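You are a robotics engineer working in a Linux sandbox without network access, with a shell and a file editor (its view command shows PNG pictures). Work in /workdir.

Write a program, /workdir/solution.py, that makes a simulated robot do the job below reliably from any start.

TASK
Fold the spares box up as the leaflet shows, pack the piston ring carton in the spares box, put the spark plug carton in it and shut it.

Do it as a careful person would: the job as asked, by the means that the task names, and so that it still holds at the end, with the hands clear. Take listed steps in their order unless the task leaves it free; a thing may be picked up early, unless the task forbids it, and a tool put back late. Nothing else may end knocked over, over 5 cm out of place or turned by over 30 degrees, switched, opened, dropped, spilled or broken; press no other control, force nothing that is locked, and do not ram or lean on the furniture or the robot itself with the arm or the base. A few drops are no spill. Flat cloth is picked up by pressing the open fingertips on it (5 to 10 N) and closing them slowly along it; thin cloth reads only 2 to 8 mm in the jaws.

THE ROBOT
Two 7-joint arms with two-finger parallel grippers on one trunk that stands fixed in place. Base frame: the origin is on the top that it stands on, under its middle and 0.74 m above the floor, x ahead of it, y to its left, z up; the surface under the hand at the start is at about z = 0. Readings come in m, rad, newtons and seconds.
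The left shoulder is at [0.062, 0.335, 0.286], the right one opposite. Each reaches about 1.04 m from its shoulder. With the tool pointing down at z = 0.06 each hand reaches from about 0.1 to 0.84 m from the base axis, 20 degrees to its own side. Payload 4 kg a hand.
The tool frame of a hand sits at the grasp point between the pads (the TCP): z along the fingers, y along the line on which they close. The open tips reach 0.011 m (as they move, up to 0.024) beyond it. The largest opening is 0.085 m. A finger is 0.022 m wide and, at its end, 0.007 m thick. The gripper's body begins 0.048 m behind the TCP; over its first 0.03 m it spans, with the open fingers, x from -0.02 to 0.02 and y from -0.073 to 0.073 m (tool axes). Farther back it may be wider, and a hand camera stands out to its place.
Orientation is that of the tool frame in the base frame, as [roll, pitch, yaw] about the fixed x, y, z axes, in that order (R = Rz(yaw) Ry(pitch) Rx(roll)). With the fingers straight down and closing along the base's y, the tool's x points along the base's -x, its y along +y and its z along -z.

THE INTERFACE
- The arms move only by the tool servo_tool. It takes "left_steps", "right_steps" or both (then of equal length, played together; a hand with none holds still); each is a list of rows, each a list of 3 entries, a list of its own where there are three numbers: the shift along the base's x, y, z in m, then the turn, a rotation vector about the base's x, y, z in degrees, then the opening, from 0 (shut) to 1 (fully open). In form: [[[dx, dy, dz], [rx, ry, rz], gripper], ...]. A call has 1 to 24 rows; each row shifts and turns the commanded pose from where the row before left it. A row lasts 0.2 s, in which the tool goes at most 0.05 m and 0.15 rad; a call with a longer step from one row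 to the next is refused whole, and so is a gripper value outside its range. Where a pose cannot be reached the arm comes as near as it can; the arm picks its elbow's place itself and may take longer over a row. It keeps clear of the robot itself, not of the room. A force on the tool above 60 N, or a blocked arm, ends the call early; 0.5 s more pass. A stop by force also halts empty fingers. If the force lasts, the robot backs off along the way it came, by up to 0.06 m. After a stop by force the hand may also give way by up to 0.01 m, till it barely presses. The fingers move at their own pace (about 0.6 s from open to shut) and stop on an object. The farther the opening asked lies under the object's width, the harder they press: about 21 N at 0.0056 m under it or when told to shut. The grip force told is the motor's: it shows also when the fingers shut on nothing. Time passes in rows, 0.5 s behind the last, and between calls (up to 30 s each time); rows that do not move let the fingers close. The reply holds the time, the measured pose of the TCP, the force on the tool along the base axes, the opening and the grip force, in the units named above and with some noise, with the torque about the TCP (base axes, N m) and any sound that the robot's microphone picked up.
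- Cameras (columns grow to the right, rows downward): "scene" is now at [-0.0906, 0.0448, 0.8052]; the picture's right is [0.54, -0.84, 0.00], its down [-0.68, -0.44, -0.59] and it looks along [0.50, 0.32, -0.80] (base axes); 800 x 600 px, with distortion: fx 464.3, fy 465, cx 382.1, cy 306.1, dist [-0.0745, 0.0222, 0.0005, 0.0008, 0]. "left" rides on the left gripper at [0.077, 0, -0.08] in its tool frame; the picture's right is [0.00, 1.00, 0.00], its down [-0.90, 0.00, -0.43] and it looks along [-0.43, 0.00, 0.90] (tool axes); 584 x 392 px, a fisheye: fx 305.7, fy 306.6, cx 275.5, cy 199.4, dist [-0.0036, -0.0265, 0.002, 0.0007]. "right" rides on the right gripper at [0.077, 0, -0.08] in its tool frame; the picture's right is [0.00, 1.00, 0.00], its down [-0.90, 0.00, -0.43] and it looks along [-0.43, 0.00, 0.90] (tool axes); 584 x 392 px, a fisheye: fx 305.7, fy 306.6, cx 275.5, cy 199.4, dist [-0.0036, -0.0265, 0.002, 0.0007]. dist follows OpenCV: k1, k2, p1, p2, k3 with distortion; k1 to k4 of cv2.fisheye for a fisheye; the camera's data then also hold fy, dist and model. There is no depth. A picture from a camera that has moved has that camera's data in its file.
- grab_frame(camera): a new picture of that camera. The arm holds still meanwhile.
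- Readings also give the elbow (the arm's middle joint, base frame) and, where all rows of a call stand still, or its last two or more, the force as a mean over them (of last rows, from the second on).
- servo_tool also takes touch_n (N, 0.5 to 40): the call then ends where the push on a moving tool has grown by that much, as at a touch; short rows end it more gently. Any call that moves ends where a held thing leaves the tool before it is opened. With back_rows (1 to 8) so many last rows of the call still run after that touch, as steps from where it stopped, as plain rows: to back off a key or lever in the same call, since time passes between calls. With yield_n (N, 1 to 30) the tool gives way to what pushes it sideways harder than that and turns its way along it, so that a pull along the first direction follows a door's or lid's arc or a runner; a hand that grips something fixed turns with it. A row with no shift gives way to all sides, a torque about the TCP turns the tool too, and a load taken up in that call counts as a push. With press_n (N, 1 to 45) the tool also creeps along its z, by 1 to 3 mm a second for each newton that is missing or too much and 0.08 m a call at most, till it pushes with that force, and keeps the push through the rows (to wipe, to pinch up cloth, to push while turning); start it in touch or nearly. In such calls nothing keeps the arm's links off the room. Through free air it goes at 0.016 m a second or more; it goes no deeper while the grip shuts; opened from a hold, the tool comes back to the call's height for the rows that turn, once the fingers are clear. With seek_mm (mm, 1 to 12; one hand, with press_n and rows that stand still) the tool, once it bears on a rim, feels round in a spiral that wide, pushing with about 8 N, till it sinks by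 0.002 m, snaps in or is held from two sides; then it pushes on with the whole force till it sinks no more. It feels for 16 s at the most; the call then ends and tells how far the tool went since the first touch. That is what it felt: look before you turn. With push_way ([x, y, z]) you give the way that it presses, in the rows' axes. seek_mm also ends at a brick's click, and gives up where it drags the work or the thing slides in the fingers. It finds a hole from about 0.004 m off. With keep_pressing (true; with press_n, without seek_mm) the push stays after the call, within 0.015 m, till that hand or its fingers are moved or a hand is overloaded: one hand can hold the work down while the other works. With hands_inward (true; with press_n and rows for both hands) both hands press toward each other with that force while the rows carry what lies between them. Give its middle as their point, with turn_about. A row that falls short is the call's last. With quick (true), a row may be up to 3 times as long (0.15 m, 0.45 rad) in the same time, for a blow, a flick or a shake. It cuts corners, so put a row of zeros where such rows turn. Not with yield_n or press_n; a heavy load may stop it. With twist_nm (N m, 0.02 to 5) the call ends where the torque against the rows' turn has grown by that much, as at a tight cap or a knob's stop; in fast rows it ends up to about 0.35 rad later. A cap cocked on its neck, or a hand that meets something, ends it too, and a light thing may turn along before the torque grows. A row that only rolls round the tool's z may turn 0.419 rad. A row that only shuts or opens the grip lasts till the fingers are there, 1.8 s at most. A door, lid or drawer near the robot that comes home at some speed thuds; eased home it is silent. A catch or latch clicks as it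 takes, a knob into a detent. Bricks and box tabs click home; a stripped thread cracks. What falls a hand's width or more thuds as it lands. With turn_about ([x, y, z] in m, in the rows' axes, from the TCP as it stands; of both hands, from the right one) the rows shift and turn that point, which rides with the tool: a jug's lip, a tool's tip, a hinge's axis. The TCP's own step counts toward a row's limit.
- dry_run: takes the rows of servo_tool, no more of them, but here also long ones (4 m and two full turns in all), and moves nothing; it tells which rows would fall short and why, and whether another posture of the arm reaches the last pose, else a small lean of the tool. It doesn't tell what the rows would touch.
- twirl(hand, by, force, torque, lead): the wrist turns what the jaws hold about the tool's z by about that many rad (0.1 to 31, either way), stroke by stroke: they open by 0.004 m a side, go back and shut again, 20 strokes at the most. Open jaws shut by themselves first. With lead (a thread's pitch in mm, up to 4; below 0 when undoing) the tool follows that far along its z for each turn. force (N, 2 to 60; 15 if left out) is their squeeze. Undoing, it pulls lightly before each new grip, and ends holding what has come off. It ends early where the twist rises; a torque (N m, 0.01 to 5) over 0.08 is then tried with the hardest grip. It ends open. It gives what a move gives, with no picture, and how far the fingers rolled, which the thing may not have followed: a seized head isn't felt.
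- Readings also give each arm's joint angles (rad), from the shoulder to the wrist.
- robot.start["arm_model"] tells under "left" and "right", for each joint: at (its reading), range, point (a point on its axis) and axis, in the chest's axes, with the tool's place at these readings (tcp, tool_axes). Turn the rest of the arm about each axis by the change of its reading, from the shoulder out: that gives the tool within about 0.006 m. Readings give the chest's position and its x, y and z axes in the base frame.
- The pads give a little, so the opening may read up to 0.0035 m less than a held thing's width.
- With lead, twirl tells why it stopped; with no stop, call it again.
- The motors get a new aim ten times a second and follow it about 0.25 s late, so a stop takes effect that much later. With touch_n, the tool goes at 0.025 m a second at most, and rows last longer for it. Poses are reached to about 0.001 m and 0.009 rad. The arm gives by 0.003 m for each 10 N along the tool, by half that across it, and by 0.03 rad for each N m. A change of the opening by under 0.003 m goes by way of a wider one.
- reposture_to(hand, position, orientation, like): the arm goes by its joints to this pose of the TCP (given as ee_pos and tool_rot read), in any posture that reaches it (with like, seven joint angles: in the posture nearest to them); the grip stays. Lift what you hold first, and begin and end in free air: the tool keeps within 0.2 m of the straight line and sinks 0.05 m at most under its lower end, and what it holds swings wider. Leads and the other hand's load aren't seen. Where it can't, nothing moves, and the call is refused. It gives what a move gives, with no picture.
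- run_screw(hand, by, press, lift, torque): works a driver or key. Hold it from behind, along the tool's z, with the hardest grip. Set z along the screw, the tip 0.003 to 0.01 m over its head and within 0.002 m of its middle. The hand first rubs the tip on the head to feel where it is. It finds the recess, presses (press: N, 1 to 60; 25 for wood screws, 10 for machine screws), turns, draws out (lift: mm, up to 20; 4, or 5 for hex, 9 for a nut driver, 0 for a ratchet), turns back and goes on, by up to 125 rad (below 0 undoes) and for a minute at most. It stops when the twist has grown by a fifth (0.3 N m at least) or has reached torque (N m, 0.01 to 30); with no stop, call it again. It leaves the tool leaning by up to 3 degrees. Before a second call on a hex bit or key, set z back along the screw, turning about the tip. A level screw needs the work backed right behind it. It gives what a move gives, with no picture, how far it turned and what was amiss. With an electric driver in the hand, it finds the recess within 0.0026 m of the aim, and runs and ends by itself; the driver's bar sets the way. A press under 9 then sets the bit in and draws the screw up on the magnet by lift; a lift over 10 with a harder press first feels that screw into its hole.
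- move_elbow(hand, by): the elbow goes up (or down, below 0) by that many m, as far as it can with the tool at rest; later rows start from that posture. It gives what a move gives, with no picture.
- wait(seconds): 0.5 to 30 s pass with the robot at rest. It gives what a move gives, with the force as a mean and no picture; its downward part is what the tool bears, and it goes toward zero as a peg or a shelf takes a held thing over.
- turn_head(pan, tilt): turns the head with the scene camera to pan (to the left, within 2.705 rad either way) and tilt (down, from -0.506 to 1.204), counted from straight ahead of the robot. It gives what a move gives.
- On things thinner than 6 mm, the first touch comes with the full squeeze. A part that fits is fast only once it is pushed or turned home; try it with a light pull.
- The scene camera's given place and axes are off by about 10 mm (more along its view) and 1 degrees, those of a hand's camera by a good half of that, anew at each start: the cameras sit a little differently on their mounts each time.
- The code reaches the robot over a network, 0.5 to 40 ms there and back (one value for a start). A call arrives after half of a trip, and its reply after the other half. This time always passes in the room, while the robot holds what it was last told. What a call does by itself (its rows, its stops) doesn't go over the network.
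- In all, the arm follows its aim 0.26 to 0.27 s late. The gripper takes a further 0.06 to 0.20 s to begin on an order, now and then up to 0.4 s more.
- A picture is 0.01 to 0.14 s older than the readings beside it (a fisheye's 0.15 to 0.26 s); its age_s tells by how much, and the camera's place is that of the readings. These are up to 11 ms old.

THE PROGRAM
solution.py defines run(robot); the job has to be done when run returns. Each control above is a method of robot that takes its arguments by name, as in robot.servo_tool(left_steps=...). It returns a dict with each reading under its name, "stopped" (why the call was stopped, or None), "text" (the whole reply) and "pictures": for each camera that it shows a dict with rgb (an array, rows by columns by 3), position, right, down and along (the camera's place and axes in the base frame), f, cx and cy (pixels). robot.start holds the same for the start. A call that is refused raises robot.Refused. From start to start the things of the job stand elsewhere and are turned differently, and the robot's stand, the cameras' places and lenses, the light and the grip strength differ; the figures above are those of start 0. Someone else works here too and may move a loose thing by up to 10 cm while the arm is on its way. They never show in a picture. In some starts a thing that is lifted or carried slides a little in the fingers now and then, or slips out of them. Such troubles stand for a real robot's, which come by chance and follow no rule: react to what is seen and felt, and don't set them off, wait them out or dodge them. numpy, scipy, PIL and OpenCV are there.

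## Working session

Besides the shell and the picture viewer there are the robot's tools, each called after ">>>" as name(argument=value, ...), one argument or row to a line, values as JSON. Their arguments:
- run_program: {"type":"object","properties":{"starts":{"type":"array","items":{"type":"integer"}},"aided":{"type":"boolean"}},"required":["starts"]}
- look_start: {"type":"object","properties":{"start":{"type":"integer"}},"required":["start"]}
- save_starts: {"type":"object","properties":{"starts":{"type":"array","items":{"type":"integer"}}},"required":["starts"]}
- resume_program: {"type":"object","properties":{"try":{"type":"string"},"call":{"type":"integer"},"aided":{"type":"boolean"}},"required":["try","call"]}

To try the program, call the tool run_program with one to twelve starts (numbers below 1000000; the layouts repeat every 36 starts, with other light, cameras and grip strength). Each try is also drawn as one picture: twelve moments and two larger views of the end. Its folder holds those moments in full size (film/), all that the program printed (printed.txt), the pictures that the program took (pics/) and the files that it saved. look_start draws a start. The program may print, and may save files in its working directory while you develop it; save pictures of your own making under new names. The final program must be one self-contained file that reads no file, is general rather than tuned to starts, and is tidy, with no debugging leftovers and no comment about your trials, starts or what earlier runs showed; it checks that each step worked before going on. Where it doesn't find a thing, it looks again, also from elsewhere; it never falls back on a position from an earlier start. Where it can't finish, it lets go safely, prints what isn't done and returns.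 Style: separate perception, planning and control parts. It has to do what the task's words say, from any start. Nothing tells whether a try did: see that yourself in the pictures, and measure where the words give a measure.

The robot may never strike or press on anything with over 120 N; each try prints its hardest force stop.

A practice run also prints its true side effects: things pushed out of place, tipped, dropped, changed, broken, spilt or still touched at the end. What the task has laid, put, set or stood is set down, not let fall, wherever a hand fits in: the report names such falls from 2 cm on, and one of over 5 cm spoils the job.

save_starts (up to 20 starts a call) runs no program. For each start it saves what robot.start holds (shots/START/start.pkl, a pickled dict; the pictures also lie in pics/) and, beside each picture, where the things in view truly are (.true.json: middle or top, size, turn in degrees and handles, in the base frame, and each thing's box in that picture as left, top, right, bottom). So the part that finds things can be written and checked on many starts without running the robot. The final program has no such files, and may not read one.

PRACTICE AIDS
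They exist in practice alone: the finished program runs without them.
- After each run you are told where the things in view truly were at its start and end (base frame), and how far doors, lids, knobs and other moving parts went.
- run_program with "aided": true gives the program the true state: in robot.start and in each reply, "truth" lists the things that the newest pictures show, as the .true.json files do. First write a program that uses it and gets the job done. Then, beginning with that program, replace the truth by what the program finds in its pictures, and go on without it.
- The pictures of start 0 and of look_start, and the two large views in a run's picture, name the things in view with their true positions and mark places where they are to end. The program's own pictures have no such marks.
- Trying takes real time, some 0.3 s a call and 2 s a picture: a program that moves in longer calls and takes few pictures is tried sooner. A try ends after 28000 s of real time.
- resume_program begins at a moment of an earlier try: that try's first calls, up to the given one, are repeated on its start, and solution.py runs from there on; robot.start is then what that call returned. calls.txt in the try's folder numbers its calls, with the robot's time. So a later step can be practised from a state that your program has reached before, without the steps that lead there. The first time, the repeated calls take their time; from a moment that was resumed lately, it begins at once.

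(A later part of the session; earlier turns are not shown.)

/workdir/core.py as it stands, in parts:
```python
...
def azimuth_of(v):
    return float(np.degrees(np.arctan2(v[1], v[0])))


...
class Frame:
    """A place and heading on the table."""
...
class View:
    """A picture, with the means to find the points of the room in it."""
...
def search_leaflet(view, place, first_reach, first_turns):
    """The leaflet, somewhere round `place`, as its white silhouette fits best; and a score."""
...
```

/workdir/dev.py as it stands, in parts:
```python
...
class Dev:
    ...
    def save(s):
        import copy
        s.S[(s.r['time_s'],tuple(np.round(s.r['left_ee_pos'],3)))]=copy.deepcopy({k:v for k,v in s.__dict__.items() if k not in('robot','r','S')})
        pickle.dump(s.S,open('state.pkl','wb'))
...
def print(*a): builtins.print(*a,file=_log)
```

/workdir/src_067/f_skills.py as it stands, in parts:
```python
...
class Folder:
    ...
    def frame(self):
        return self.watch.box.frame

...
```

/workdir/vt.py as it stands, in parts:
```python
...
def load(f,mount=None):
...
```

```bash
cd /workdir; cat runs/067_start184/log.txt | cut -c1-220 | head -70; ls runs/067_start184 | head -30
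```

```text
1 0s find_blank/head_views v001_scene.pkl
2 2s sight_leaflet/fly l(177,-388,320) w85 box(11,11,-1d) 
3 0s sight_leaflet/head_views v003_scene.pkl box(11,11,-1d)
  LEAFLET 0.089 [0.359 0.026] 171 ([0.351, 0.041, 0.133], -11.0, 0)
4 4s sight_leaflet/head_views box(11,11,-1d) 
5 0s sight_leaflet/head_views v005_scene.pkl box(11,11,-1d)
  LEAFLET 0.084 [0.374 0.034] 170 ([0.351, 0.041, 0.133], -11.0, 0)
6 6s sight_leaflet/head_views box(11,11,-1d) 
7 0s sight_leaflet/head_views v007_scene.pkl box(11,11,-1d)
  LEAFLET 0.058 [ 0.497 -0.22 ] -145 ([0.351, 0.041, 0.133], -11.0, 0)
8 9s sight_leaflet/head_views box(11,11,-1d) 
9 0s sight_leaflet/head_views v009_scene.pkl box(11,11,-1d)
  LEAFLET 0.026 [0.33  0.177] -77 ([0.351, 0.041, 0.133], -11.0, 0)
10 11s sight_leaflet/head_views box(11,11,-1d) 
11 0s sight_leaflet/head_views v011_scene.pkl box(11,11,-1d)
  LEAFLET 0.096 [0.355 0.021] 171 ([0.351, 0.041, 0.133], -11.0, 0)
12 17s right_well_away/fly r(-205,-431,319) w18 box(11,11,-1d) 
13 20s right_well_away/fly r(-178,-440,319) box(11,11,-1d) 
14 25s hover_over_leaflet/fly l(151,-265,330) w85 box(11,11,-1d) 
15 29s hover_over_leaflet/fly l(130,-173,339) w85 box(11,11,-1d) 
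  REFUSED reposture_to it found no way there; nothing moved
16 0s set_leaflet_aside/hover_over_leaflet v016_left.pkl box(11,11,-1d)
  LEAFLET 0.053 [0.365 0.096] 171 ([0.351, 0.041, 0.133], -11.0, 0)
17 35s fly/fly l(599,-711,258) box(11,11,-1d) 
18 36s fly/fly l(599,-711,258) box(11,11,-1d) 
19 37s set_leaflet_aside/straighten -0.26 0.78 -0.36 0.89 0.30 1.13 0.76 like -0.11 0.75 0.00 0.91 0.00 1.48 0.93 off 0.8 box(11,11,-1d) 
20 0s find_blank/set_leaflet_aside v020_left.pkl box(11,11,-1d)
21 39s fly/fly l(725,-643,268) box(11,11,-1d) 
22 40s set_leaflet_aside/straighten -0.39 0.78 -0.23 0.79 0.19 1.34 1.01 like -0.30 0.76 0.00 0.82 0.00 1.57 1.10 off 0.7 box(11,11,-1d) 
23 0s find_blank/set_leaflet_aside v023_left.pkl box(11,11,-1d)
24 46s fly/fly l(789,-583,270) box(11,11,-1d) 
25 47s fly/fly l(791,-582,270) box(11,11,-1d) 
26 48s set_leaflet_aside/straighten -0.39 0.70 0.12 0.91 -0.09 1.32 -1.70 like -0.43 0.69 0.00 0.92 0.00 1.53 -1.75 off 0.4 box(11,11,-1d) 
27 0s find_blank/set_leaflet_aside v027_left.pkl box(11,11,-1d)
28 55s hover_over_leaflet/fly l(161,-189,337) w82 box(11,11,-1d) 
29 56s hover_over_leaflet/fly l(131,-171,339) w85 box(11,11,-1d) 
  REFUSED reposture_to it found no way there; nothing moved
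30 0s move_leaflet/hover_over_leaflet v030_left.pkl box(11,11,-1d)
  LEAFLET 0.050 [0.365 0.091] 172 ([0.351, 0.041, 0.133], -11.0, 0)
31 58s move_leaflet/carry_leaflet l(159,-195,305) w85 box(11,11,-1d) 
32 62s carry_leaflet/lower l(204,-235,253) w85 box(11,11,-1d) 
33 65s carry_leaflet/set_opening l(212,-241,244) box(11,11,-1d) 
  SETBACK the leaflet is not in the fingers
34 69s carry_leaflet/shift l(212,-241,161) box(11,11,-1d) 
35 70s withdraw/shift r(-178,-440,319) box(11,11,-1d) 
36 71s withdraw/shift l(187,-219,190) box(11,11,-1d) 
37 76s sight_leaflet/fly l(183,-304,321) w42 box(11,11,-1d) 
38 81s sight_leaflet/fly l(177,-388,319) w83 box(11,11,-1d) 
39 0s sight_leaflet/head_views v039_scene.pkl box(11,11,-1d)
  LEAFLET 0.095 [0.355 0.026] 171 ([0.351, 0.041, 0.133], -11.0, 0)
40 84s sight_leaflet/head_views box(11,11,-1d) 
41 0s sight_leaflet/head_views v041_scene.pkl box(11,11,-1d)
  LEAFLET 0.082 [0.375 0.035] 170 ([0.351, 0.041, 0.133], -11.0, 0)
42 85s sight_leaflet/head_views box(11,11,-1d) 
43 0s sight_leaflet/head_views v043_scene.pkl box(11,11,-1d)
  LEAFLET 0.058 [ 0.493 -0.219] -145 ([0.351, 0.041, 0.133], -11.0, 0)
44 88s sight_leaflet/head_views box(11,11,-1d) 
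45 0s sight_leaflet/head_views v045_scene.pkl box(11,11,-1d)
  LEAFLET 0.029 [0.325 0.178] -79 ([0.351, 0.041, 0.133], -11.0, 0)
46 90s sight_leaflet/head_views box(11,11,-1d) 
47 0s sight_leaflet/head_views v047_scene.pkl box(11,11,-1d)
  LEAFLET 0.096 [0.355 0.025] 171 ([0.351, 0.041, 0.133], -11.0, 0)
48 96s hover_over_leaflet/fly l(154,-265,331) w83 box(11,11,-1d) 
49 101s hover_over_leaflet/fly l(136,-174,339) w83 box(11,11,-1d) 
  REFUSED reposture_to it found no way there; nothing moved
50 0s move_leaflet/hover_over_leaflet v050_left.pkl box(11,11,-1d)
  LEAFLET 0.052 [0.365 0.1  ] 171 ([0.351, 0.041, 0.133], -11.0, 0)
51 102s move_leaflet/carry_leaflet l(165,-197,306) w83 box(11,11,-1d) 
52 106s carry_leaflet/lower l(211,-236,253) w83 box(11,11,-1d) 
53 108s carry_leaflet/set_opening l(218,-242,245) box(11,11,-1d) 
calls.txt
film
film.png
log.txt
pics
printed.txt
q.txt
solution.py
v001_scene.pkl
v003_scene.pkl
v005_scene.pkl
v007_scene.pkl
v009_scene.pkl
v011_scene.pkl
v016_left.pkl
v020_left.pkl
v023_left.pkl
v027_left.pkl
v030_left.pkl
v039_scene.pkl
v041_scene.pkl
v043_scene.pkl
v045_scene.pkl
v047_scene.pkl
v050_left.pkl
v059_scene.pkl
v061_scene.pkl
v063_scene.pkl
v065_scene.pkl
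v067_scene.pkl
```

```bash
cd /workdir; grep -n -i "leaflet" src/*.py | cut -c1-170; wc -l src/*.py
```

```text
src/b_model.py:72:class Leaflet(Shape):
src/b_model.py:73:    """The leaflet's stand: a board that leans back over its foot, toward the u of its frame."""
src/c_perc.py:7:BLANK_SEEN, CARTON_SEEN, LEAFLET_SEEN = 0.035, 0.07, 0.08       # chance likenesses score less
src/c_perc.py:150:def search_leaflet(view, place, first_reach, first_turns):
src/c_perc.py:151:    """The leaflet, somewhere round `place`, as its white silhouette fits best; and a score."""
src/c_perc.py:155:        leaflets = [Leaflet(place.moved(turn=turn)) for turn in turns]
src/c_perc.py:157:                                  [(leaflet.frame, leaflet.polygons()) for leaflet in leaflets], 0.02, reach)
src/c_perc.py:158:    return Leaflet(place), score
src/e_plan.py:178:def leaflet_grip(place, opening=0.0, clear=0.0):
src/e_plan.py:180:    square = attitude(-90, 0, Leaflet.LEAN)
src/e_plan.py:182:    return tip_pose(place, Leaflet.TOP + 0.024 * square[:, 2] - clear * R[:, 2], R)._replace(opening=opening)
src/e_plan.py:185:def leaflet_stand(box, clutter):
src/e_plan.py:186:    """A bare place beyond the working room, where the leaflet can stand for the while."""
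src/e_plan.py:188:        return np.mean(np.minimum(clutter(footprint(place, Leaflet.DEPTH + 0.05, Leaflet.WIDTH + 0.05)), 0.4) ** 4)
src/e_plan.py:193:    return min((place for place in places if gap_to(room, Leaflet(place).outline()) > 0.1
src/e_plan.py:194:                and leeway(leaflet_grip(place)) > 0.03), key=drawback)
src/e_plan.py:197:def way_to_clear(box, leaflet):
src/e_plan.py:198:    """How far along its v the box has to go, to leave room for the leaflet."""
src/e_plan.py:200:                if gap_between(box.changed(box.frame.moved(0, distance)).outline(), leaflet.outline()) > 0.025)
src/f_skills.py:460:    def carry_leaflet(self, place):
src/f_skills.py:461:        """Take the leaflet by its upper edge, lift it just over the box's height and stand it at `place`."""
src/f_skills.py:464:                raise Setback("the leaflet is not in the fingers")
src/f_skills.py:466:        arms, start, lift = self.arms, self.watch.leaflet.frame, UP * (RIM + 0.015)
src/f_skills.py:467:        arms.move(LEFT, [leaflet_grip(start, FULL_OPENING, 0.08)])
src/f_skills.py:468:        arms.lower(LEFT, leaflet_grip(start, FULL_OPENING))
src/f_skills.py:473:                grip = leaflet_grip(passed)
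src/f_skills.py:480:        self.watch.leaflet = Leaflet(place)
src/f_watch.py:12:        self.leaflet = None                     # looked for only if it may be in the way
src/f_watch.py:29:        self.arms.fly(hand, pose, clearance_over(filter(None, [*self.guesses(), self.leaflet])))
src/f_watch.py:65:    def sight_leaflet(self):
src/f_watch.py:67:        leaflet, score = max((search_leaflet(view, Frame(view.middle, 0), 0.7, ALL_TURNS[::2])
src/f_watch.py:69:        if score < LEAFLET_SEEN:
src/f_watch.py:70:            raise Unfinished("the leaflet is not to be found")
src/f_watch.py:71:        self.leaflet = leaflet
src/f_watch.py:73:    def hover_over_leaflet(self):
src/f_watch.py:74:        """Bring the open left hand over the leaflet, and correct its place if it stands out from there."""
src/f_watch.py:76:        self.arms.fly(LEFT, leaflet_grip(self.leaflet.frame, FULL_OPENING, 0.13), lambda place: HIGH_WAY)
src/f_watch.py:78:        leaflet, score = search_leaflet(self.shoot(), self.leaflet.frame, 0.06, range(-18, 19, 6))
src/f_watch.py:79:        if score > LEAFLET_SEEN:
src/f_watch.py:80:            self.leaflet = leaflet
src/f_watch.py:81:        return self.leaflet.frame
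src/f_watch.py:130:        lookouts = (NEAR_LOOKOUTS if self.leaflet else ()) + TABLE_LOOKOUTS[2:]
src/g_job.py:4:    """Goes through the leaflet's steps; looks at the outcome of each and repeats it if need be."""
src/g_job.py:11:        self.leaflet_home = None                # known once the leaflet has to make way
src/g_job.py:36:            ("tidying up", self.put_leaflet_back),
src/g_job.py:53:            if lies_awkwardly(watch.box) and not watch.leaflet:
src/g_job.py:54:                self.set_leaflet_aside()
src/g_job.py:59:    def move_leaflet(self, place):
src/g_job.py:61:            if self.watch.hover_over_leaflet().near(place, 0.025, 8):
src/g_job.py:63:            if not self.attempt(self.carrier.carry_leaflet, place):
src/g_job.py:64:                self.watch.sight_leaflet()
src/g_job.py:65:        raise Unfinished("the leaflet could not be moved")
src/g_job.py:67:    def set_leaflet_aside(self):
src/g_job.py:69:        watch.sight_leaflet()
src/g_job.py:70:        if gap_to(working_room(watch.box), watch.leaflet.outline()) < -0.05:
src/g_job.py:71:            self.leaflet_home = watch.hover_over_leaflet()
src/g_job.py:73:            self.move_leaflet(leaflet_stand(watch.box, clutter_in(views, BEYOND, 0.012)))
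src/g_job.py:75:    def put_leaflet_back(self):
src/g_job.py:76:        if not self.leaflet_home:
src/g_job.py:79:            distance = way_to_clear(self.watch.box, Leaflet(self.leaflet_home))
src/g_job.py:81:                self.move_leaflet(self.leaflet_home)
src/g_job.py:85:        raise Unfinished("the box could not be moved from the leaflet's place")
  123 src/a_head.py
  125 src/b_model.py
  370 src/c_perc.py
  245 src/d_control.py
  291 src/e_plan.py
  482 src/f_skills.py
  152 src/f_watch.py
  165 src/g_job.py
 1953 total
```

```bash
cd /workdir; ls runs/067_start184/pics | head -20; ls runs/067_start148/pics | head -30; cat vt.py
```

```text
000_left.json
000_left.png
000_right.json
000_right.png
000_scene.json
000_scene.png
001_scene.json
001_scene.png
003_scene.json
003_scene.png
005_scene.json
005_scene.png
007_scene.json
007_scene.png
009_scene.json
009_scene.png
011_scene.json
011_scene.png
019_left.json
019_left.png
000_left.json
000_left.png
000_right.json
000_right.png
000_scene.json
000_scene.png
001_scene.json
001_scene.png
003_scene.json
003_scene.png
005_scene.json
005_scene.png
007_scene.json
007_scene.png
009_scene.json
009_scene.png
011_scene.json
011_scene.png
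017_left.json
017_left.png
019_left.json
019_left.png
022_left.json
022_left.png
027_left.json
027_left.png
033_left.json
033_left.png
051_scene.json
051_scene.png
"offline vision test helpers"
import pickle,glob,time,sys,numpy as np,cv2
from PIL import Image
from core import *
from harness import SHORT
np.set_printoptions(precision=1,suppress=True,linewidth=200)
def hand_pose(pic,opening=0.0):
    A=np.array([pic[k] for k in('right','down','along')],float); B=np.array([[0,1,0],[-.902,0,-.431],[-.431,0,.902]])
    R=A.T@B; return Pose(np.array(pic['position'])-R@(0.077,0,-0.08),R,opening)
def load(f,mount=None):
    d=pickle.load(open(f,'rb')); d['f']=f
    op=0.085 if 'confirm_carton' in d['stack'] else 0.034 if 'swing_back_wall' in d['stack'] else 0.0
    sp=d['spheres'] if 'spheres' in d else hand_spheres(hand_pose(d['pic'],op),True)
    d['view']=View(d['pic'],np.zeros(6) if mount is None else mount,sp)
    o,y,a=d['truth']; T=d['T']; far='spares box lid flap' if abs(a['back wall'])<1 and abs(a['lid'])<1 else None
    if far in T:
        y2=azimuth_of(o-vec(*T[far]['pivot'][:2],0))
        if abs(wrap(y2-y))<0.8: y=y2
    d['box']=Box(Frame(o,y),a); return d
def err(b,t):
    e=t.frame.local(b.frame.origin)*1000; return np.r_[e[:2],wrap(b.frame.yaw-t.frame.yaw)]
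def draw(view,box,s=2):
    im=cv2.resize(view.picture['rgb'],None,fx=s,fy=s,interpolation=cv2.INTER_CUBIC); o=Outline(view,box); b=o.backing()
    for p,n,k in zip(o.pixels,o.normals,b):
        c=(0,255,0) if k>.6 else (255,255,0) if k>.25 else (255,0,0); q=(p+.5)*s-.5
        cv2.circle(im,tuple(np.round(q*16).astype(int)),24,c,-1,cv2.LINE_AA,4)
    return Image.fromarray(im)
def load2(f):
    d=pickle.load(open(f,'rb')); d['view']=View(d['pic'],d['mount'],d['spheres']); o,y,a=d['truth']; d['box']=Box(Frame(o,y),a); o,y,a=d['belief']; d['bel']=Box(Frame(o,y),a); return d
def pics(pat,stack,stage=None):
    for f in sorted(glob.glob(f'runs/{pat}/v*_left.pkl')):
        d=load2(f)
        if stack in d['stack'] and (stage is None or stage in d['stage']): d['f']=f; yield d
```

```bash
cd /workdir; cat src/c_perc.py | sed -n 1,200p; sed -n 60,95p src/b_model.py; cat src/f_watch.py
```

```text
# ============================================================================= perception

Edges = namedtuple("Edges", "panel spot outward cut")

MOUNT_DOUBT = vec(0.012, 0.012, 0.012, 0.006, 0.006, 0.010)     # of a camera's given turn and place
ALL_TURNS = range(-180, 180, 3)
BLANK_SEEN, CARTON_SEEN, LEAFLET_SEEN = 0.035, 0.07, 0.08       # chance likenesses score less
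SURE, PLAUSIBLE = 0.55, 0.35                    # shares of a panel's edges that a picture bears out
LEANING_DOUBT = 1.1                             # how much better a leaning carton has to fit than a flat one


def sample_edges():
    """Evenly spaced spots on the panels' outlines, and whether the card is cut or creased there."""
    rows = []
    for index, panel in enumerate(PANELS.values()):
        for a, b in zip(panel.outline, np.roll(panel.outline, -1, axis=0)):
            count = int(norm(b - a) / 0.01 + 0.3)
            outward = vec(b[1] - a[1], a[0] - b[0], 0) / norm(b - a)
            for k in range(count):
                spot = vec(*a + (b - a) * (k + 0.5) / count, CARD / 2)
                beyond = tuple((spot + 0.0005 * outward)[:2])
                joined = any(cv2.pointPolygonTest(other.outline.astype(np.float32), beyond, False) > 0
                             for other in PANELS.values())
                rows.append((index, spot, outward, not joined))
    return Edges(*map(np.array, zip(*rows)))


def half_planes(outline):
    corners = hull(outline)
    normals = unit(np.roll(corners, -1, axis=0) - corners)[:, ::-1] * (1, -1)
    return normals, dot(normals, corners)


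EDGES = sample_edges()
PANEL_BOUNDS = [half_planes(panel.outline) for panel in PANELS.values()]


def hand_spheres(pose, carries_camera):
    """Spheres (centre and radius) that cover a hand, as far as it can get in a camera's way."""
    half = pose.opening / 2
    spheres = [(0, side * y, z, radius) for side in (1, -1) for y, z, radius in (
        (half + 0.003, 0.014, 0.015), (half + 0.006, -0.004, 0.018), (0.8 * half + 0.016, -0.025, 0.022),
        (0.5 * half + 0.036, -0.045, 0.022), (0.055, -0.065, 0.024), (0.015, -0.06, 0.034))]
    if not carries_camera:
        spheres += [(0.07, 0, -0.09, 0.04)] + [(0, 0, -z, 0.055) for z in np.arange(0.1, 0.34, 0.04)]
    spheres = np.array(spheres)
    return np.column_stack([pose.p + spheres[:, :3] @ pose.R.T, spheres[:, 3]])


def card_tint(rgb):
    return rgb[..., 1] - 0.85 * rgb[..., 2]


class View:
    """A picture, with the means to find the points of the room in it."""

    def __init__(self, picture, mount, spheres):
        self.picture = picture
        self.rgb = cv2.GaussianBlur(picture["rgb"].astype(np.float32), (0, 0), 0.7)
        self.axes = np.array([picture[name] for name in ("right", "down", "along")], float)
        self.mount = mount
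        self.spheres = spheres

    @property
    def eye(self):
        return self.picture["position"] - self.mount[3:] @ self.axes

    @property
    def middle(self):
        """The point of the table at which the camera looks."""
        return self.eye - self.axes[2] * self.eye[2] / self.axes[2, 2]

    def pixels(self, points):
        lens, k = self.picture, self.picture["dist"]
        seen = (points - self.eye) @ self.axes.T
        x, y, z = np.moveaxis(seen + np.cross(self.mount[:3], seen), -1, 0)
        if lens["model"] == "fisheye":
            radius = np.hypot(x, y) + 1e-9
            t = np.minimum(np.arctan2(radius, z), 1.4)
            scale = t * np.polyval([*k[::-1], 1], t * t) / radius
            x, y = x * scale, y * scale
        else:
            a, b = np.clip([x, y] / np.maximum(z, 1e-3), -1.5, 1.5)
            r2 = a * a + b * b
            scale = 1 + r2 * (k[0] + r2 * (k[1] + r2 * k[4])) + 2 * (k[2] * b + k[3] * a)
            x, y = a * scale + k[3] * r2, b * scale + k[2] * r2
        return np.stack([lens["f"] * x + lens["cx"], lens["fy"] * y + lens["cy"]], axis=-1)

    def shows(self, points):
        """Whether these points lie within the picture and behind no hand."""
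        pixels, rays = self.pixels(points), points - self.eye
        length = np.linalg.norm(rays, axis=-1)
        shown = ((pixels > 3) & (pixels < vec(*self.rgb.shape[1::-1]) - 4)).all(axis=-1)
        shown &= rays @ self.axes[2] > 0.55 * length
        for *centre, radius in self.spheres:
            along = np.clip(rays @ (centre - self.eye) / length, 0, length)
            shown &= norm(centre - self.eye) ** 2 - along ** 2 > radius ** 2
        return shown

    def plan(self, middle, reach, cell, height):
        """The picture redrawn from straight above, and where that drawing is to be trusted."""
        steps = np.arange(-round(reach / cell), round(reach / cell) + 1) * cell
        x, y = np.meshgrid(middle[0] + steps, middle[1] + steps)
        points = np.dstack([x, y, np.full_like(x, height)])
        blur = cell * self.picture["f"] / self.eye[2] / 3
        rgb = cv2.remap(cv2.GaussianBlur(self.rgb, (0, 0), blur), self.pixels(points).astype(np.float32),
                        None, cv2.INTER_LINEAR)
        return rgb, self.shows(points)


# ----------------------------------------------------------------------------- coarse search

def stand_out(image, known, cells):
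    """How much each known cell differs from its surroundings."""
    weight = known.astype(np.float32)
    around = cv2.GaussianBlur(image * weight, (0, 0), cells) / (cv2.GaussianBlur(weight, (0, 0), cells) + 1e-6)
    return (image - around) * weight


def best_match(view, contrast, middle, cell, height, shapes, rim, reach=np.inf):
    """Slide each of `shapes` (a place with its polygons) over a plan; give the best score and its place."""
    best = -np.inf, None
    within = np.uint8(np.hypot(*np.indices(contrast.shape) - len(contrast) // 2) * cell < reach)
    for place, polygons in shapes:
        shadows = [(view.eye + (p - view.eye) * ((view.eye[2] - height) / np.maximum(view.eye[2] - p[:, 2:], 0.1))
                    - place.origin)[:, :2] / cell for p in polygons]
        half = min(int(np.abs(np.vstack(shadows)).max() + 2.5 * rim / cell), len(contrast) // 2)
        mask = np.zeros((2 * half + 1,) * 2, np.float32)
        for shadow in shadows:
            cv2.fillPoly(mask, [np.round((shadow + half) * 16).astype(np.int32)], 1, shift=4)
        stencil = cv2.GaussianBlur(mask, (0, 0), 0.8) - cv2.GaussianBlur(mask, (0, 0), rim / cell)
        scores = cv2.filter2D(contrast, -1, stencil / np.abs(stencil).sum(), borderType=cv2.BORDER_CONSTANT)
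        _, score, _, spot = cv2.minMaxLoc(scores, within)
        if score > best[0]:
            best = score, Frame(middle[:2] + (vec(*spot) - len(contrast) // 2) * cell, place.yaw)
    return best


def search_box(view, box, reach, turns):
    """The place, within `reach` of where `box` is thought to be, at which its outline fits best."""
    cell, middle = 0.004, box.frame.origin
    rgb, known = view.plan(middle, reach + 0.3, cell, CARD)
    contrast = np.clip(stand_out(np.log(np.maximum(card_tint(rgb), 0) + 15), known, 3), -0.2, 0.2)
    turned_boxes = [box.changed(box.frame.moved(turn=turn)) for turn in turns]
    score, place = best_match(view, contrast, middle, cell, CARD,
                              [(b.frame, b.polygons()) for b in turned_boxes], 0.012)
    return box.changed(place), score


def search_leaflet(view, place, first_reach, first_turns):
    """The leaflet, somewhere round `place`, as its white silhouette fits best; and a score."""
    for reach, turns in ((first_reach, first_turns), (0.03, range(-10, 11, 2)), (0.02, range(-3, 4))):
        rgb, known = view.plan(place.origin, 0.55, 0.005, 0)
        contrast = np.clip(stand_out(np.log(rgb.min(axis=2) + 30), known, 6), -0.3, 0.3)
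        leaflets = [Leaflet(place.moved(turn=turn)) for turn in turns]
        score, place = best_match(view, contrast, place.origin, 0.005, 0,
                                  [(leaflet.frame, leaflet.polygons()) for leaflet in leaflets], 0.02, reach)
    return Leaflet(place), score


def carton_corners(carton, place, tilt):
    """The corners of a carton that rests on the table with one end raised by `tilt`."""
    corners = np.array([*product((-0.5, 0.5), repeat=3)]) * carton.size @ rot_y(tilt)
    return place.world(corners - UP * corners[:, 2].min())


def match_carton(view, carton, place, tilt, reach, cell, turns):
    """The place, within `reach` of `place`, at which the carton's colour best fills its silhouette."""
    def silhouette(place):
        corners = carton_corners(carton, place, tilt)
        return place, [corners[cv2.convexHull(view.pixels(corners).astype(np.float32), returnPoints=False)[:, 0]]]

    height = carton_corners(carton, place, tilt)[:, 2].mean() + 0.2 * carton.size[2]
    rgb, known = view.plan(place.origin, reach, cell, height)
    colour = np.clip(rgb @ np.float32(carton.tint) / (rgb.mean(axis=2) + 60), 0, 0.6)
    return best_match(view, stand_out(colour, known, 0.02 / cell) / 0.6, place.origin, cell, height,
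                      [silhouette(place.moved(turn=turn)) for turn in turns], 0.008)


def search_carton(view, carton, walls):
    """Where the carton is, and a score.  If it leans on one of `walls`, the place is raised with its middle."""
    def refine(tilt):
        _, place = match_carton(view, carton, rough, tilt, 0.09, 0.002, range(0, 360 if tilt else 180, 6))
        score, place = match_carton(view, carton, place, tilt, 0.08, 0.0012, range(-6, 7, 2))
        place.origin[2] = carton_corners(carton, place, tilt)[:, 2].mean() - carton.size[2] / 2
        return place, score / (LEANING_DOUBT if tilt else 1)

    _, rough = match_carton(view, carton, Frame(view.middle, 90), 0, 0.4, 0.003, np.arange(-90, 90, 7.5))
    by_a_wall = any(gap_between(carton_outline(carton, rough), wall) < 0.012 for wall in walls)
    return max(map(refine, (0, 35, 55, 75) if by_a_wall else (0,)), key=lambda found: found[1])


def clutter_in(views, middle, margin=0.0):
    """A function that gives, for an outline near `middle`, how much fine detail each of its cells shows.

    The views may be out of register by up to `margin`.
    """
    cell, reach, maps = 0.002, 0.36, []
    for view in views:
        rgb, known = view.plan(middle, reach, cell, 0)
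    def rim_points(self):
        """Points all along the outlines of its polygons."""
        return np.vstack([corners + share * (np.roll(corners, 1, axis=0) - corners)
                          for corners in self.polygons() for share in (0, 0.25, 0.5, 0.75)])

    def outline(self):
        return hull(np.vstack(self.polygons()))

    def height(self):
        return float(np.vstack(self.polygons())[:, 2].max())


class Leaflet(Shape):
    """The leaflet's stand: a board that leans back over its foot, toward the u of its frame."""

    DEPTH, WIDTH, LEAN = 0.193, 0.42, 30
    TOP = vec(0.0545, 0, 0.265)                 # the middle of the board's upper edge

    def __init__(self, frame):
        self.frame = frame

    def polygons(self):
        foot = footprint(self.frame, self.DEPTH, self.WIDTH)
        top = self.frame.world([self.TOP + (0, side * self.WIDTH / 2, 0) for side in (-1, 1)])
        return [foot, np.vstack([foot[1:3], top])]


class Box(Shape):
    """Where the box lies and how far each of its panels is folded."""

    def __init__(self, frame, angles=None):
        self.frame = frame
        self.angles = dict.fromkeys(PANELS, 0.0) if angles is None else dict(angles)

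    def changed(self, frame=None, angles=()):
        return Box(frame or self.frame, {**self.angles, **dict(angles)})
# ============================================================================= keeping watch

class Watch:
    """Knows where the things are, and takes the cameras round to find out."""

    def __init__(self, robot, arms):
        self.robot = robot
        self.arms = arms
        self.mount = np.zeros(6)                # of the left hand's camera
        self.box = None                         # as it should be by now
        self.last_seen = None
        self.leaflet = None                     # looked for only if it may be in the way
        self.cartons = {}                       # where each was last seen
        self.in_view = []                       # the cartons seen at the last inspection
        self.right_away = False
        self.left_at_rest = raised(arms.aim[LEFT], lambda place: HIGH_WAY)

    def expect(self, frame=None, angles=()):
        self.box = self.box.changed(frame, angles)

    def guesses(self):
        """The box as it should be, and as it is if the last moves came to nothing."""
        return [self.box] if self.last_seen in (None, self.box) else [self.box, self.last_seen]

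    def fly(self, hand, pose):
        if hand == RIGHT and self.right_away:
            self.right_away = False
            self.arms.fly(RIGHT, RIGHT_READY, lambda place: HIGH_WAY)
        self.arms.fly(hand, pose, clearance_over(filter(None, [*self.guesses(), self.leaflet])))

    def right_aside(self):
        if not self.right_away and norm(self.arms.aim[RIGHT].p - RIGHT_READY.p) > 0.01:
            self.fly(RIGHT, RIGHT_READY)
            self.arms.straighten(RIGHT)

    def right_well_away(self):
        if not self.right_away:
            self.arms.fly(RIGHT, RIGHT_AWAY, lambda place: HIGH_WAY)
            self.arms.straighten(RIGHT)
            self.right_away = True

    def shoot(self, camera=LEFT):
        arms, picture = self.arms, self.robot.grab_frame(camera=camera)["pictures"][camera]
        spheres = [hand_spheres(arms.measured(hand), hand == camera) for hand in SHOULDERS]
        if camera == LEFT:
            return View(picture, self.mount, np.vstack(spheres))
        spheres += [arm_spheres(hand, arms.measured(hand), arms.reading[f"{hand}_elbow"]) for hand in SHOULDERS]
        return View(picture, np.zeros(6), np.vstack(spheres))

    def look(self, frame, *lookout):
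        self.fly(LEFT, viewpoint(frame, *lookout))
        self.arms.straighten(LEFT)
        return self.shoot()

    def head_views(self):
        yield self.shoot("scene")
        for pan in (0.6, 0.0, 1.2, -0.6):
            self.robot.turn_head(pan=pan, tilt=1.0)
            yield self.shoot("scene")

    def sight_blank(self, view):
        self.box, score = search_box(view, Box(Frame(view.middle, 0)), 0.3, ALL_TURNS)
        return score > BLANK_SEEN and self.box.frame.near(TURNING_PLACE, 0.7, 180)

    def sight_leaflet(self):
        self.arms.fly(LEFT, self.left_at_rest, lambda place: HIGH_WAY)
        leaflet, score = max((search_leaflet(view, Frame(view.middle, 0), 0.7, ALL_TURNS[::2])
                              for view in self.head_views()), key=lambda found: found[1])
        if score < LEAFLET_SEEN:
            raise Unfinished("the leaflet is not to be found")
        self.leaflet = leaflet

    def hover_over_leaflet(self):
        """Bring the open left hand over the leaflet, and correct its place if it stands out from there."""
        self.right_well_away()
        self.arms.fly(LEFT, leaflet_grip(self.leaflet.frame, FULL_OPENING, 0.13), lambda place: HIGH_WAY)
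        self.arms.straighten(LEFT)
        leaflet, score = search_leaflet(self.shoot(), self.leaflet.frame, 0.06, range(-18, 19, 6))
        if score > LEAFLET_SEEN:
            self.leaflet = leaflet
        return self.leaflet.frame

    def measure_blank(self):
        """Three views of the blank tell both its exact place and how the hand's camera sits."""
        self.right_well_away()
        self.mount = np.zeros(6)
        views = [self.look(self.box.frame, *lookout) for lookout in BLANK_LOOKOUTS]
        box, _ = search_box(views[1], self.box, 0.12, ALL_TURNS)
        self.box = self.last_seen = fit_box(views, box, calibrate=True, reaches=(24, 16, 10, 6, 3, 2, 2))
        self.mount = views[0].mount
        return min(agreement([view], self.box) for view in views) > 0.65

    def inspect(self, panels=()):
        """Look the box over from above, to learn where it lies now and how `panels` stand."""
        views = []
        for lookout in box_lookouts(self.guesses(), panels):
            try:
                self.right_aside()
                views = views[-1:] + [self.look(self.box.frame, *lookout)]
            except Setback:
                self.arms.withdraw()
                continue
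            box = recognise(views, self.guesses(), list(panels))
            if box:
                self.box = self.last_seen = box
                self.in_view = [carton for carton in CARTONS if self.spot(carton, views[-1:])]
                return
        raise Unfinished("the box cannot be made out")

    def confirm(self):
        """Make sure, from where the left hand is, that the box still lies as it was seen."""
        views = [self.shoot()]
        box = fit_box(views, self.box, reaches=(8, 5, 3))
        if agreement(views, box) < 0.3:
            raise Setback("the box is not where it was seen")

    def spot(self, carton, views, may_lean=True):
        walls = self.box.walls() if may_lean else []
        place, score = max((search_carton(view, carton, walls) for view in views), key=lambda found: found[1])
        if score > CARTON_SEEN:
            self.cartons[carton] = place
        return score > CARTON_SEEN

    def look_over_table(self):
        self.right_well_away()
        return [self.look(TRAY_PLACE, *lookout) for lookout in TABLE_LOOKOUTS[:2]]

    def find_cartons(self, cartons=CARTONS):
        views = self.look_over_table()
        lookouts = (NEAR_LOOKOUTS if self.leaflet else ()) + TABLE_LOOKOUTS[2:]
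        for carton in cartons:
            further = ([self.look(TRAY_PLACE, *lookout)] for lookout in lookouts)
            if not (self.spot(carton, views) or any(self.spot(carton, more) for more in further)):
                raise Unfinished(f"the {carton.name} is not to be found")

    def hover_over(self, carton):
        """Bring the open left hand over the carton, till it is seen right under the fingers."""
        self.right_well_away()
        for may_lean in (True, True, True, False, False):       # glare can make a flat one seem to lean
            place = self.cartons[carton]
            if grip_leeway(carton, place) > 0:
                self.fly(LEFT, carton_grip(carton, place, 0.07, FULL_OPENING))
                view = self.shoot()
            else:
                view = self.look(Frame(place.origin, TRAY_PLACE.yaw), 0, 0, 0.2, 90)
            if not self.spot(carton, [view], may_lean):
                self.find_cartons([carton])
            if self.cartons[carton].near(place, 0.02, 180):
                return self.cartons[carton]
        raise Setback(f"the {carton.name} is not where it was seen")
```

```bash
cd /workdir; python3 -c "
from PIL import Image
a=Image.open('runs/067_start184/pics/003_scene.png');b=Image.open('runs/067_start148/pics/051_scene.png')
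im=Image.new('RGB',(1600,600));im.paste(a,(0,0));im.paste(b,(800,0));im.save('/tmp/a.png')"; ls runs/067_start148/pics | tail -12; tail -30 runs/067_start148/log.txt | cut -c1-200
```

```text
033_left.json
033_left.png
051_scene.json
051_scene.png
053_scene.json
053_scene.png
055_scene.json
055_scene.png
057_scene.json
057_scene.png
059_scene.json
059_scene.png
42 81s sight_leaflet/head_views box(-11,5,-1d) 
43 0s sight_leaflet/head_views v043_scene.pkl box(-11,5,-1d)
  LEAFLET 0.058 [0.485 0.18 ] -159 ([0.478, 0.177, 0.133], 21.0, 0)
44 82s sight_leaflet/head_views box(-11,5,-1d) 
45 0s sight_leaflet/head_views v045_scene.pkl box(-11,5,-1d)
  LEAFLET 0.056 [ 0.599 -0.365] -145 ([0.478, 0.177, 0.133], 21.0, 0)
46 85s sight_leaflet/head_views box(-11,5,-1d) 
47 0s sight_leaflet/head_views v047_scene.pkl box(-11,5,-1d)
  LEAFLET 0.046 [0.434 0.304] -159 ([0.478, 0.177, 0.133], 21.0, 0)
48 87s sight_leaflet/head_views box(-11,5,-1d) 
49 0s sight_leaflet/head_views v049_scene.pkl box(-11,5,-1d)
  LEAFLET 0.051 [ 0.627 -0.212] 125 ([0.478, 0.177, 0.133], 21.0, 0)
FAILED finding the blank  call last):
  File "/workdir/harness.py", line 133, in go
    step(); summary(p)
    ~~~~^^
  File "/workdir/core.py", line 1842, in find_blank
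    self.set_leaflet_aside()
    ~~~~~~~~~~~~~~~~~~~~~~^^
  File "/workdir/core.py", line 1861, in set_leaflet_aside
    self.move_leaflet(leaflet_stand(watch.box, clutter_in(views, BEYOND, 0.012)))
    ~~~~~~~~~~~~~~~~~^^^^^^^^^^^^^^^^^^^^^^^^^^^^^^^^^^^^^^^^^^^^^^^^^^^^^^^^^^^^
  File "/workdir/core.py", line 1852, in move_leaflet
    self.watch.sight_leaflet()
    ~~~~~~~~~~~~~~~~~~~~~~~~^^
  File "/workdir/core.py", line 1224, in sight_leaflet
    raise Unfinished("the leaflet is not to be found")
core.Unfinished: the leaflet is not to be found

== finding the blank 86s 
```

View /tmp/a.png

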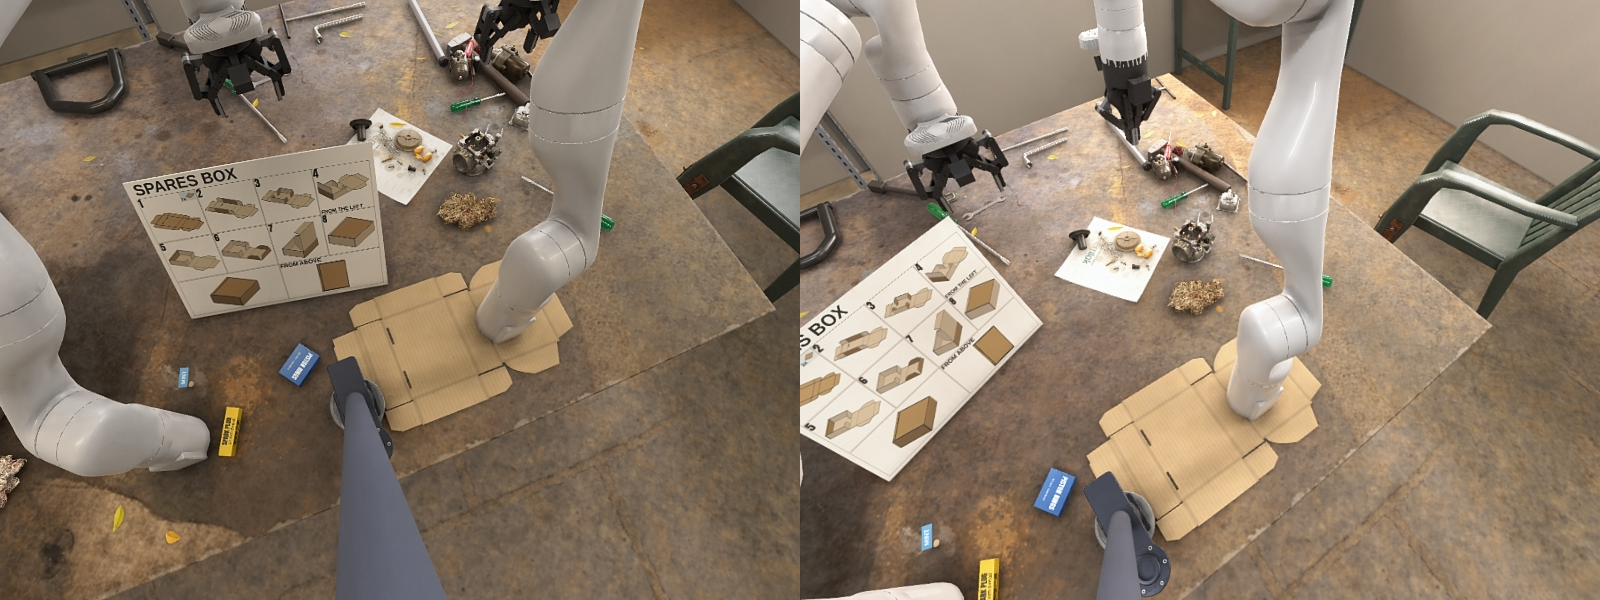

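```bash
cd /workdir; tail -c 900 runs/067_start148/printed.txt; cat runs/067_start148/q.txt | tail -5 | cut -c1-300; cat > t30.py <<'E'
from vt import *
for f in sorted(glob.glob('runs/06[67]_start*/v*_scene.pkl')):
    d=pickle.load(open(f,'rb'))
    if 'sight_leaflet' not in d['stack']: continue
    v=View(d['pic'],np.zeros(6),d['spheres'])
    T=d['T']; k=[k for k in T if 'leaflet' in k]
    l,s=search_leaflet(v,Frame(v.middle,azimuth_of(v.middle)),0.7,range(-90,91,6))
    print(f[5:],'az %d'%azimuth_of(v.middle),'%.3f'%s,(l.frame.origin[:2]*1000).round(),round(l.frame.yaw))
E
python3 t30.py 2>&1 | head -70; grep -n "def azimuth_of" -A3 core.py; sed -n 455,482p src/f_skills.py; sed -n 40,90p src/g_job.py
```

```text
40 finding the blank l 0.57 0.87 -0.50 0.50 0.39 1.82 2.34 r -0.22 0.35 -0.21 1.31 0.07 1.48 0.01
42 finding the blank l 0.57 0.87 -0.50 0.50 0.39 1.82 2.34 r -0.22 0.35 -0.21 1.32 0.07 1.48 0.01
44 finding the blank l 0.57 0.87 -0.50 0.50 0.39 1.82 2.34 r -0.22 0.35 -0.21 1.32 0.07 1.48 0.01
46 finding the blank l 0.57 0.87 -0.50 0.50 0.39 1.82 2.34 r -0.22 0.35 -0.21 1.32 0.07 1.48 0.01
48 finding the blank l 0.57 0.87 -0.50 0.50 0.39 1.82 2.34 r -0.22 0.35 -0.21 1.32 0.07 1.48 0.01
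066_start112/v002_scene.pkl az 9 0.114 [375.  24.] -12
066_start112/v004_scene.pkl az 45 0.071 [272. 385.] 99
066_start112/v006_scene.pkl az 0 0.119 [381.  21.] -12
066_start112/v008_scene.pkl az 84 0.019 [409. 321.] 109
066_start112/v010_scene.pkl az -45 0.018 [524. -93.] -47
066_start4/v002_scene.pkl az 0 0.151 [354.  33.] -11
066_start4/v004_scene.pkl az 45 0.064 [264. 371.] 91
066_start4/v006_scene.pkl az 0 0.113 [353.  36.] -15
066_start4/v008_scene.pkl az 84 0.019 [265. 258.] 93
066_start4/v010_scene.pkl az -45 0.019 [489. -51.] -57
066_start40/v002_scene.pkl az -20 0.146 [336.  58.] -12
066_start40/v004_scene.pkl az 45 0.058 [232. 364.] 95
066_start40/v006_scene.pkl az 0 0.144 [331.  55.] -11
066_start40/v008_scene.pkl az 84 0.012 [348. 246.] 85
066_start40/v010_scene.pkl az -45 0.037 [ 183. -278.] -37
066_start40/v044_scene.pkl az -45 0.051 [ 603. -193.] -55
066_start40/v046_scene.pkl az 45 0.055 [233. 625.] -41
066_start40/v048_scene.pkl az 0 0.043 [ 591. -210.] -58
066_start40/v050_scene.pkl az 84 0.020 [380. 541.] 138
066_start40/v052_scene.pkl az -45 0.052 [ 599. -193.] -55
066_start76/v002_scene.pkl az -11 0.127 [360.  65.] -11
066_start76/v004_scene.pkl az 45 0.028 [203. 418.] 118
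066_start76/v006_scene.pkl az 0 0.117 [356.  62.] -11
066_start76/v008_scene.pkl az 84 0.024 [214. 321.] 91
066_start76/v010_scene.pkl az -45 0.022 [502. -20.] -57
067_start148/v003_scene.pkl az -33 0.138 [366.  62.] -11
067_start148/v005_scene.pkl az 45 0.073 [249. 375.] 90
067_start148/v007_scene.pkl az 0 0.055 [313.  60.] -14
067_start148/v009_scene.pkl az 84 0.015 [265. 268.] 97
067_start148/v011_scene.pkl az -45 0.019 [495. -26.] -55
067_start148/v041_scene.pkl az -45 0.054 [ 629. -211.] -56
067_start148/v043_scene.pkl az 45 0.077 [250. 380.] 91
067_start148/v045_scene.pkl az 0 0.029 [404. 135.] 40
067_start148/v047_scene.pkl az 84 0.033 [219. 294.] 76
067_start148/v049_scene.pkl az -45 0.053 [ 632. -212.] -55
067_start184/v003_scene.pkl az -35 0.111 [359.  31.] -9
067_start184/v005_scene.pkl az 45 0.013 [214. 459.] 108
067_start184/v007_scene.pkl az 0 0.111 [367.  35.] -10
067_start184/v009_scene.pkl az 84 0.020 [290. 292.] 97
067_start184/v011_scene.pkl az -45 0.018 [515. -69.] -45
067_start184/v039_scene.pkl az -45 0.018 [515. -69.] -45
067_start184/v041_scene.pkl az 45 0.065 [115. 350.] -34
067_start184/v043_scene.pkl az 0 0.109 [368.  31.] -9
067_start184/v045_scene.pkl az 84 0.024 [265. 303.] 107
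067_start184/v047_scene.pkl az -45 0.018 [515. -70.] -44
067_start184/v059_scene.pkl az -45 0.018 [515. -65.] -45
067_start184/v061_scene.pkl az 45 0.066 [112. 349.] -33
067_start184/v063_scene.pkl az 0 0.110 [366.  35.] -9
067_start184/v065_scene.pkl az 84 0.026 [264. 306.] 107
067_start184/v067_scene.pkl az -45 0.019 [513. -69.] -45
067_start184/v079_scene.pkl az -45 0.019 [513. -69.] -45
067_start184/v081_scene.pkl az 45 0.068 [118. 354.] -34
067_start184/v083_scene.pkl az 0 0.112 [366.  34.] -9
067_start184/v085_scene.pkl az 84 0.026 [265. 306.] 107
067_start184/v087_scene.pkl az -45 0.018 [513. -69.] -45
067_start184/v099_scene.pkl az -45 0.018 [518. -69.] -45
067_start184/v101_scene.pkl az 45 0.065 [119. 349.] -33
067_start184/v103_scene.pkl az 0 0.109 [367.  34.] -8
067_start184/v105_scene.pkl az 84 0.024 [269. 307.] 109
067_start184/v107_scene.pkl az -45 0.018 [514. -69.] -45
067_start40/v003_scene.pkl az -20 0.147 [336.  58.] -12
067_start40/v005_scene.pkl az 45 0.060 [207. 368.] 95
067_start40/v007_scene.pkl az 0 0.143 [330.  55.] -11
067_start40/v009_scene.pkl az 84 0.012 [348. 246.] 84
067_start40/v011_scene.pkl az -45 0.038 [ 182. -284.] -37
067_start76/v003_scene.pkl az -11 0.126 [360.  65.] -11
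067_start76/v005_scene.pkl az 45 0.013 [232. 438.] 93
067_start76/v007_scene.pkl az 0 0.060 [311.  70.] -17
067_start76/v009_scene.pkl az 84 0.020 [289. 316.] 91
067_start76/v011_scene.pkl az -45 0.119 [368.  66.] -11
66:def azimuth_of(v):
67-    return float(np.degrees(np.arctan2(v[1], v[0])))
68-
69-
        self.carry(carton, parking_place(carton, watch.box, watch.cartons, clutter), lambda: None)

    def pack(self, carton):
        self.carry(carton, self.watch.box.frame.moved(*carton.berth), self.watch.confirm)

    def carry_leaflet(self, place):
        """Take the leaflet by its upper edge, lift it just over the box's height and stand it at `place`."""
        def check_hold():
            if arms.measured(LEFT).opening < 0.001:
                raise Setback("the leaflet is not in the fingers")

        arms, start, lift = self.arms, self.watch.leaflet.frame, UP * (RIM + 0.015)
        arms.move(LEFT, [leaflet_grip(start, FULL_OPENING, 0.08)])
        arms.lower(LEFT, leaflet_grip(start, FULL_OPENING))
        arms.set_opening(LEFT, 0, rest=5)
        try:
            for passed in route(start, place, count=6):
                check_hold()
                grip = leaflet_grip(passed)
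                arms.move(LEFT, [grip._replace(p=grip.p + lift)], step=0.025, rest=1)
        finally:
            arms.shift(LEFT, -lift - UP * 0.015, step=0.005, touch=3)
        check_hold()
        arms.set_opening(LEFT, 0.06)
        arms.shift(LEFT, -arms.aim[LEFT].R[:, 2] * 0.1)
        self.watch.leaflet = Leaflet(place)


        """Whether `act` ran to its end; if not, the hands let go and withdraw."""
        try:
            act(*arguments)
        except Setback:
            self.arms.withdraw()
            return False
        return True

    def find_blank(self):
        watch = self.watch
        for view in watch.head_views():
            if not watch.sight_blank(view):
                continue
            if lies_awkwardly(watch.box) and not watch.leaflet:
                self.set_leaflet_aside()
            if watch.measure_blank():
                return
        raise Unfinished("the blank is not to be found within reach")

    def move_leaflet(self, place):
        for _ in range(TRIES):
            if self.watch.hover_over_leaflet().near(place, 0.025, 8):
                return
            if not self.attempt(self.carrier.carry_leaflet, place):
                self.watch.sight_leaflet()
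        raise Unfinished("the leaflet could not be moved")

    def set_leaflet_aside(self):
        watch = self.watch
        watch.sight_leaflet()
        if gap_to(working_room(watch.box), watch.leaflet.outline()) < -0.05:
            self.leaflet_home = watch.hover_over_leaflet()
            views = [watch.look(TRAY_PLACE, *lookout) for lookout in BEYOND_LOOKOUTS]
            self.move_leaflet(leaflet_stand(watch.box, clutter_in(views, BEYOND, 0.012)))

    def put_leaflet_back(self):
        if not self.leaflet_home:
            return
        for _ in range(TRIES):
            distance = way_to_clear(self.watch.box, Leaflet(self.leaflet_home))
            if not distance:
                self.move_leaflet(self.leaflet_home)
                return
            self.attempt(self.folder.shove, distance + 0.015)
            self.watch.inspect()
        raise Unfinished("the box could not be moved from the leaflet's place")

    def bring_out(self):
        watch = self.watch
        if not lies_awkwardly(watch.box):
            return
```

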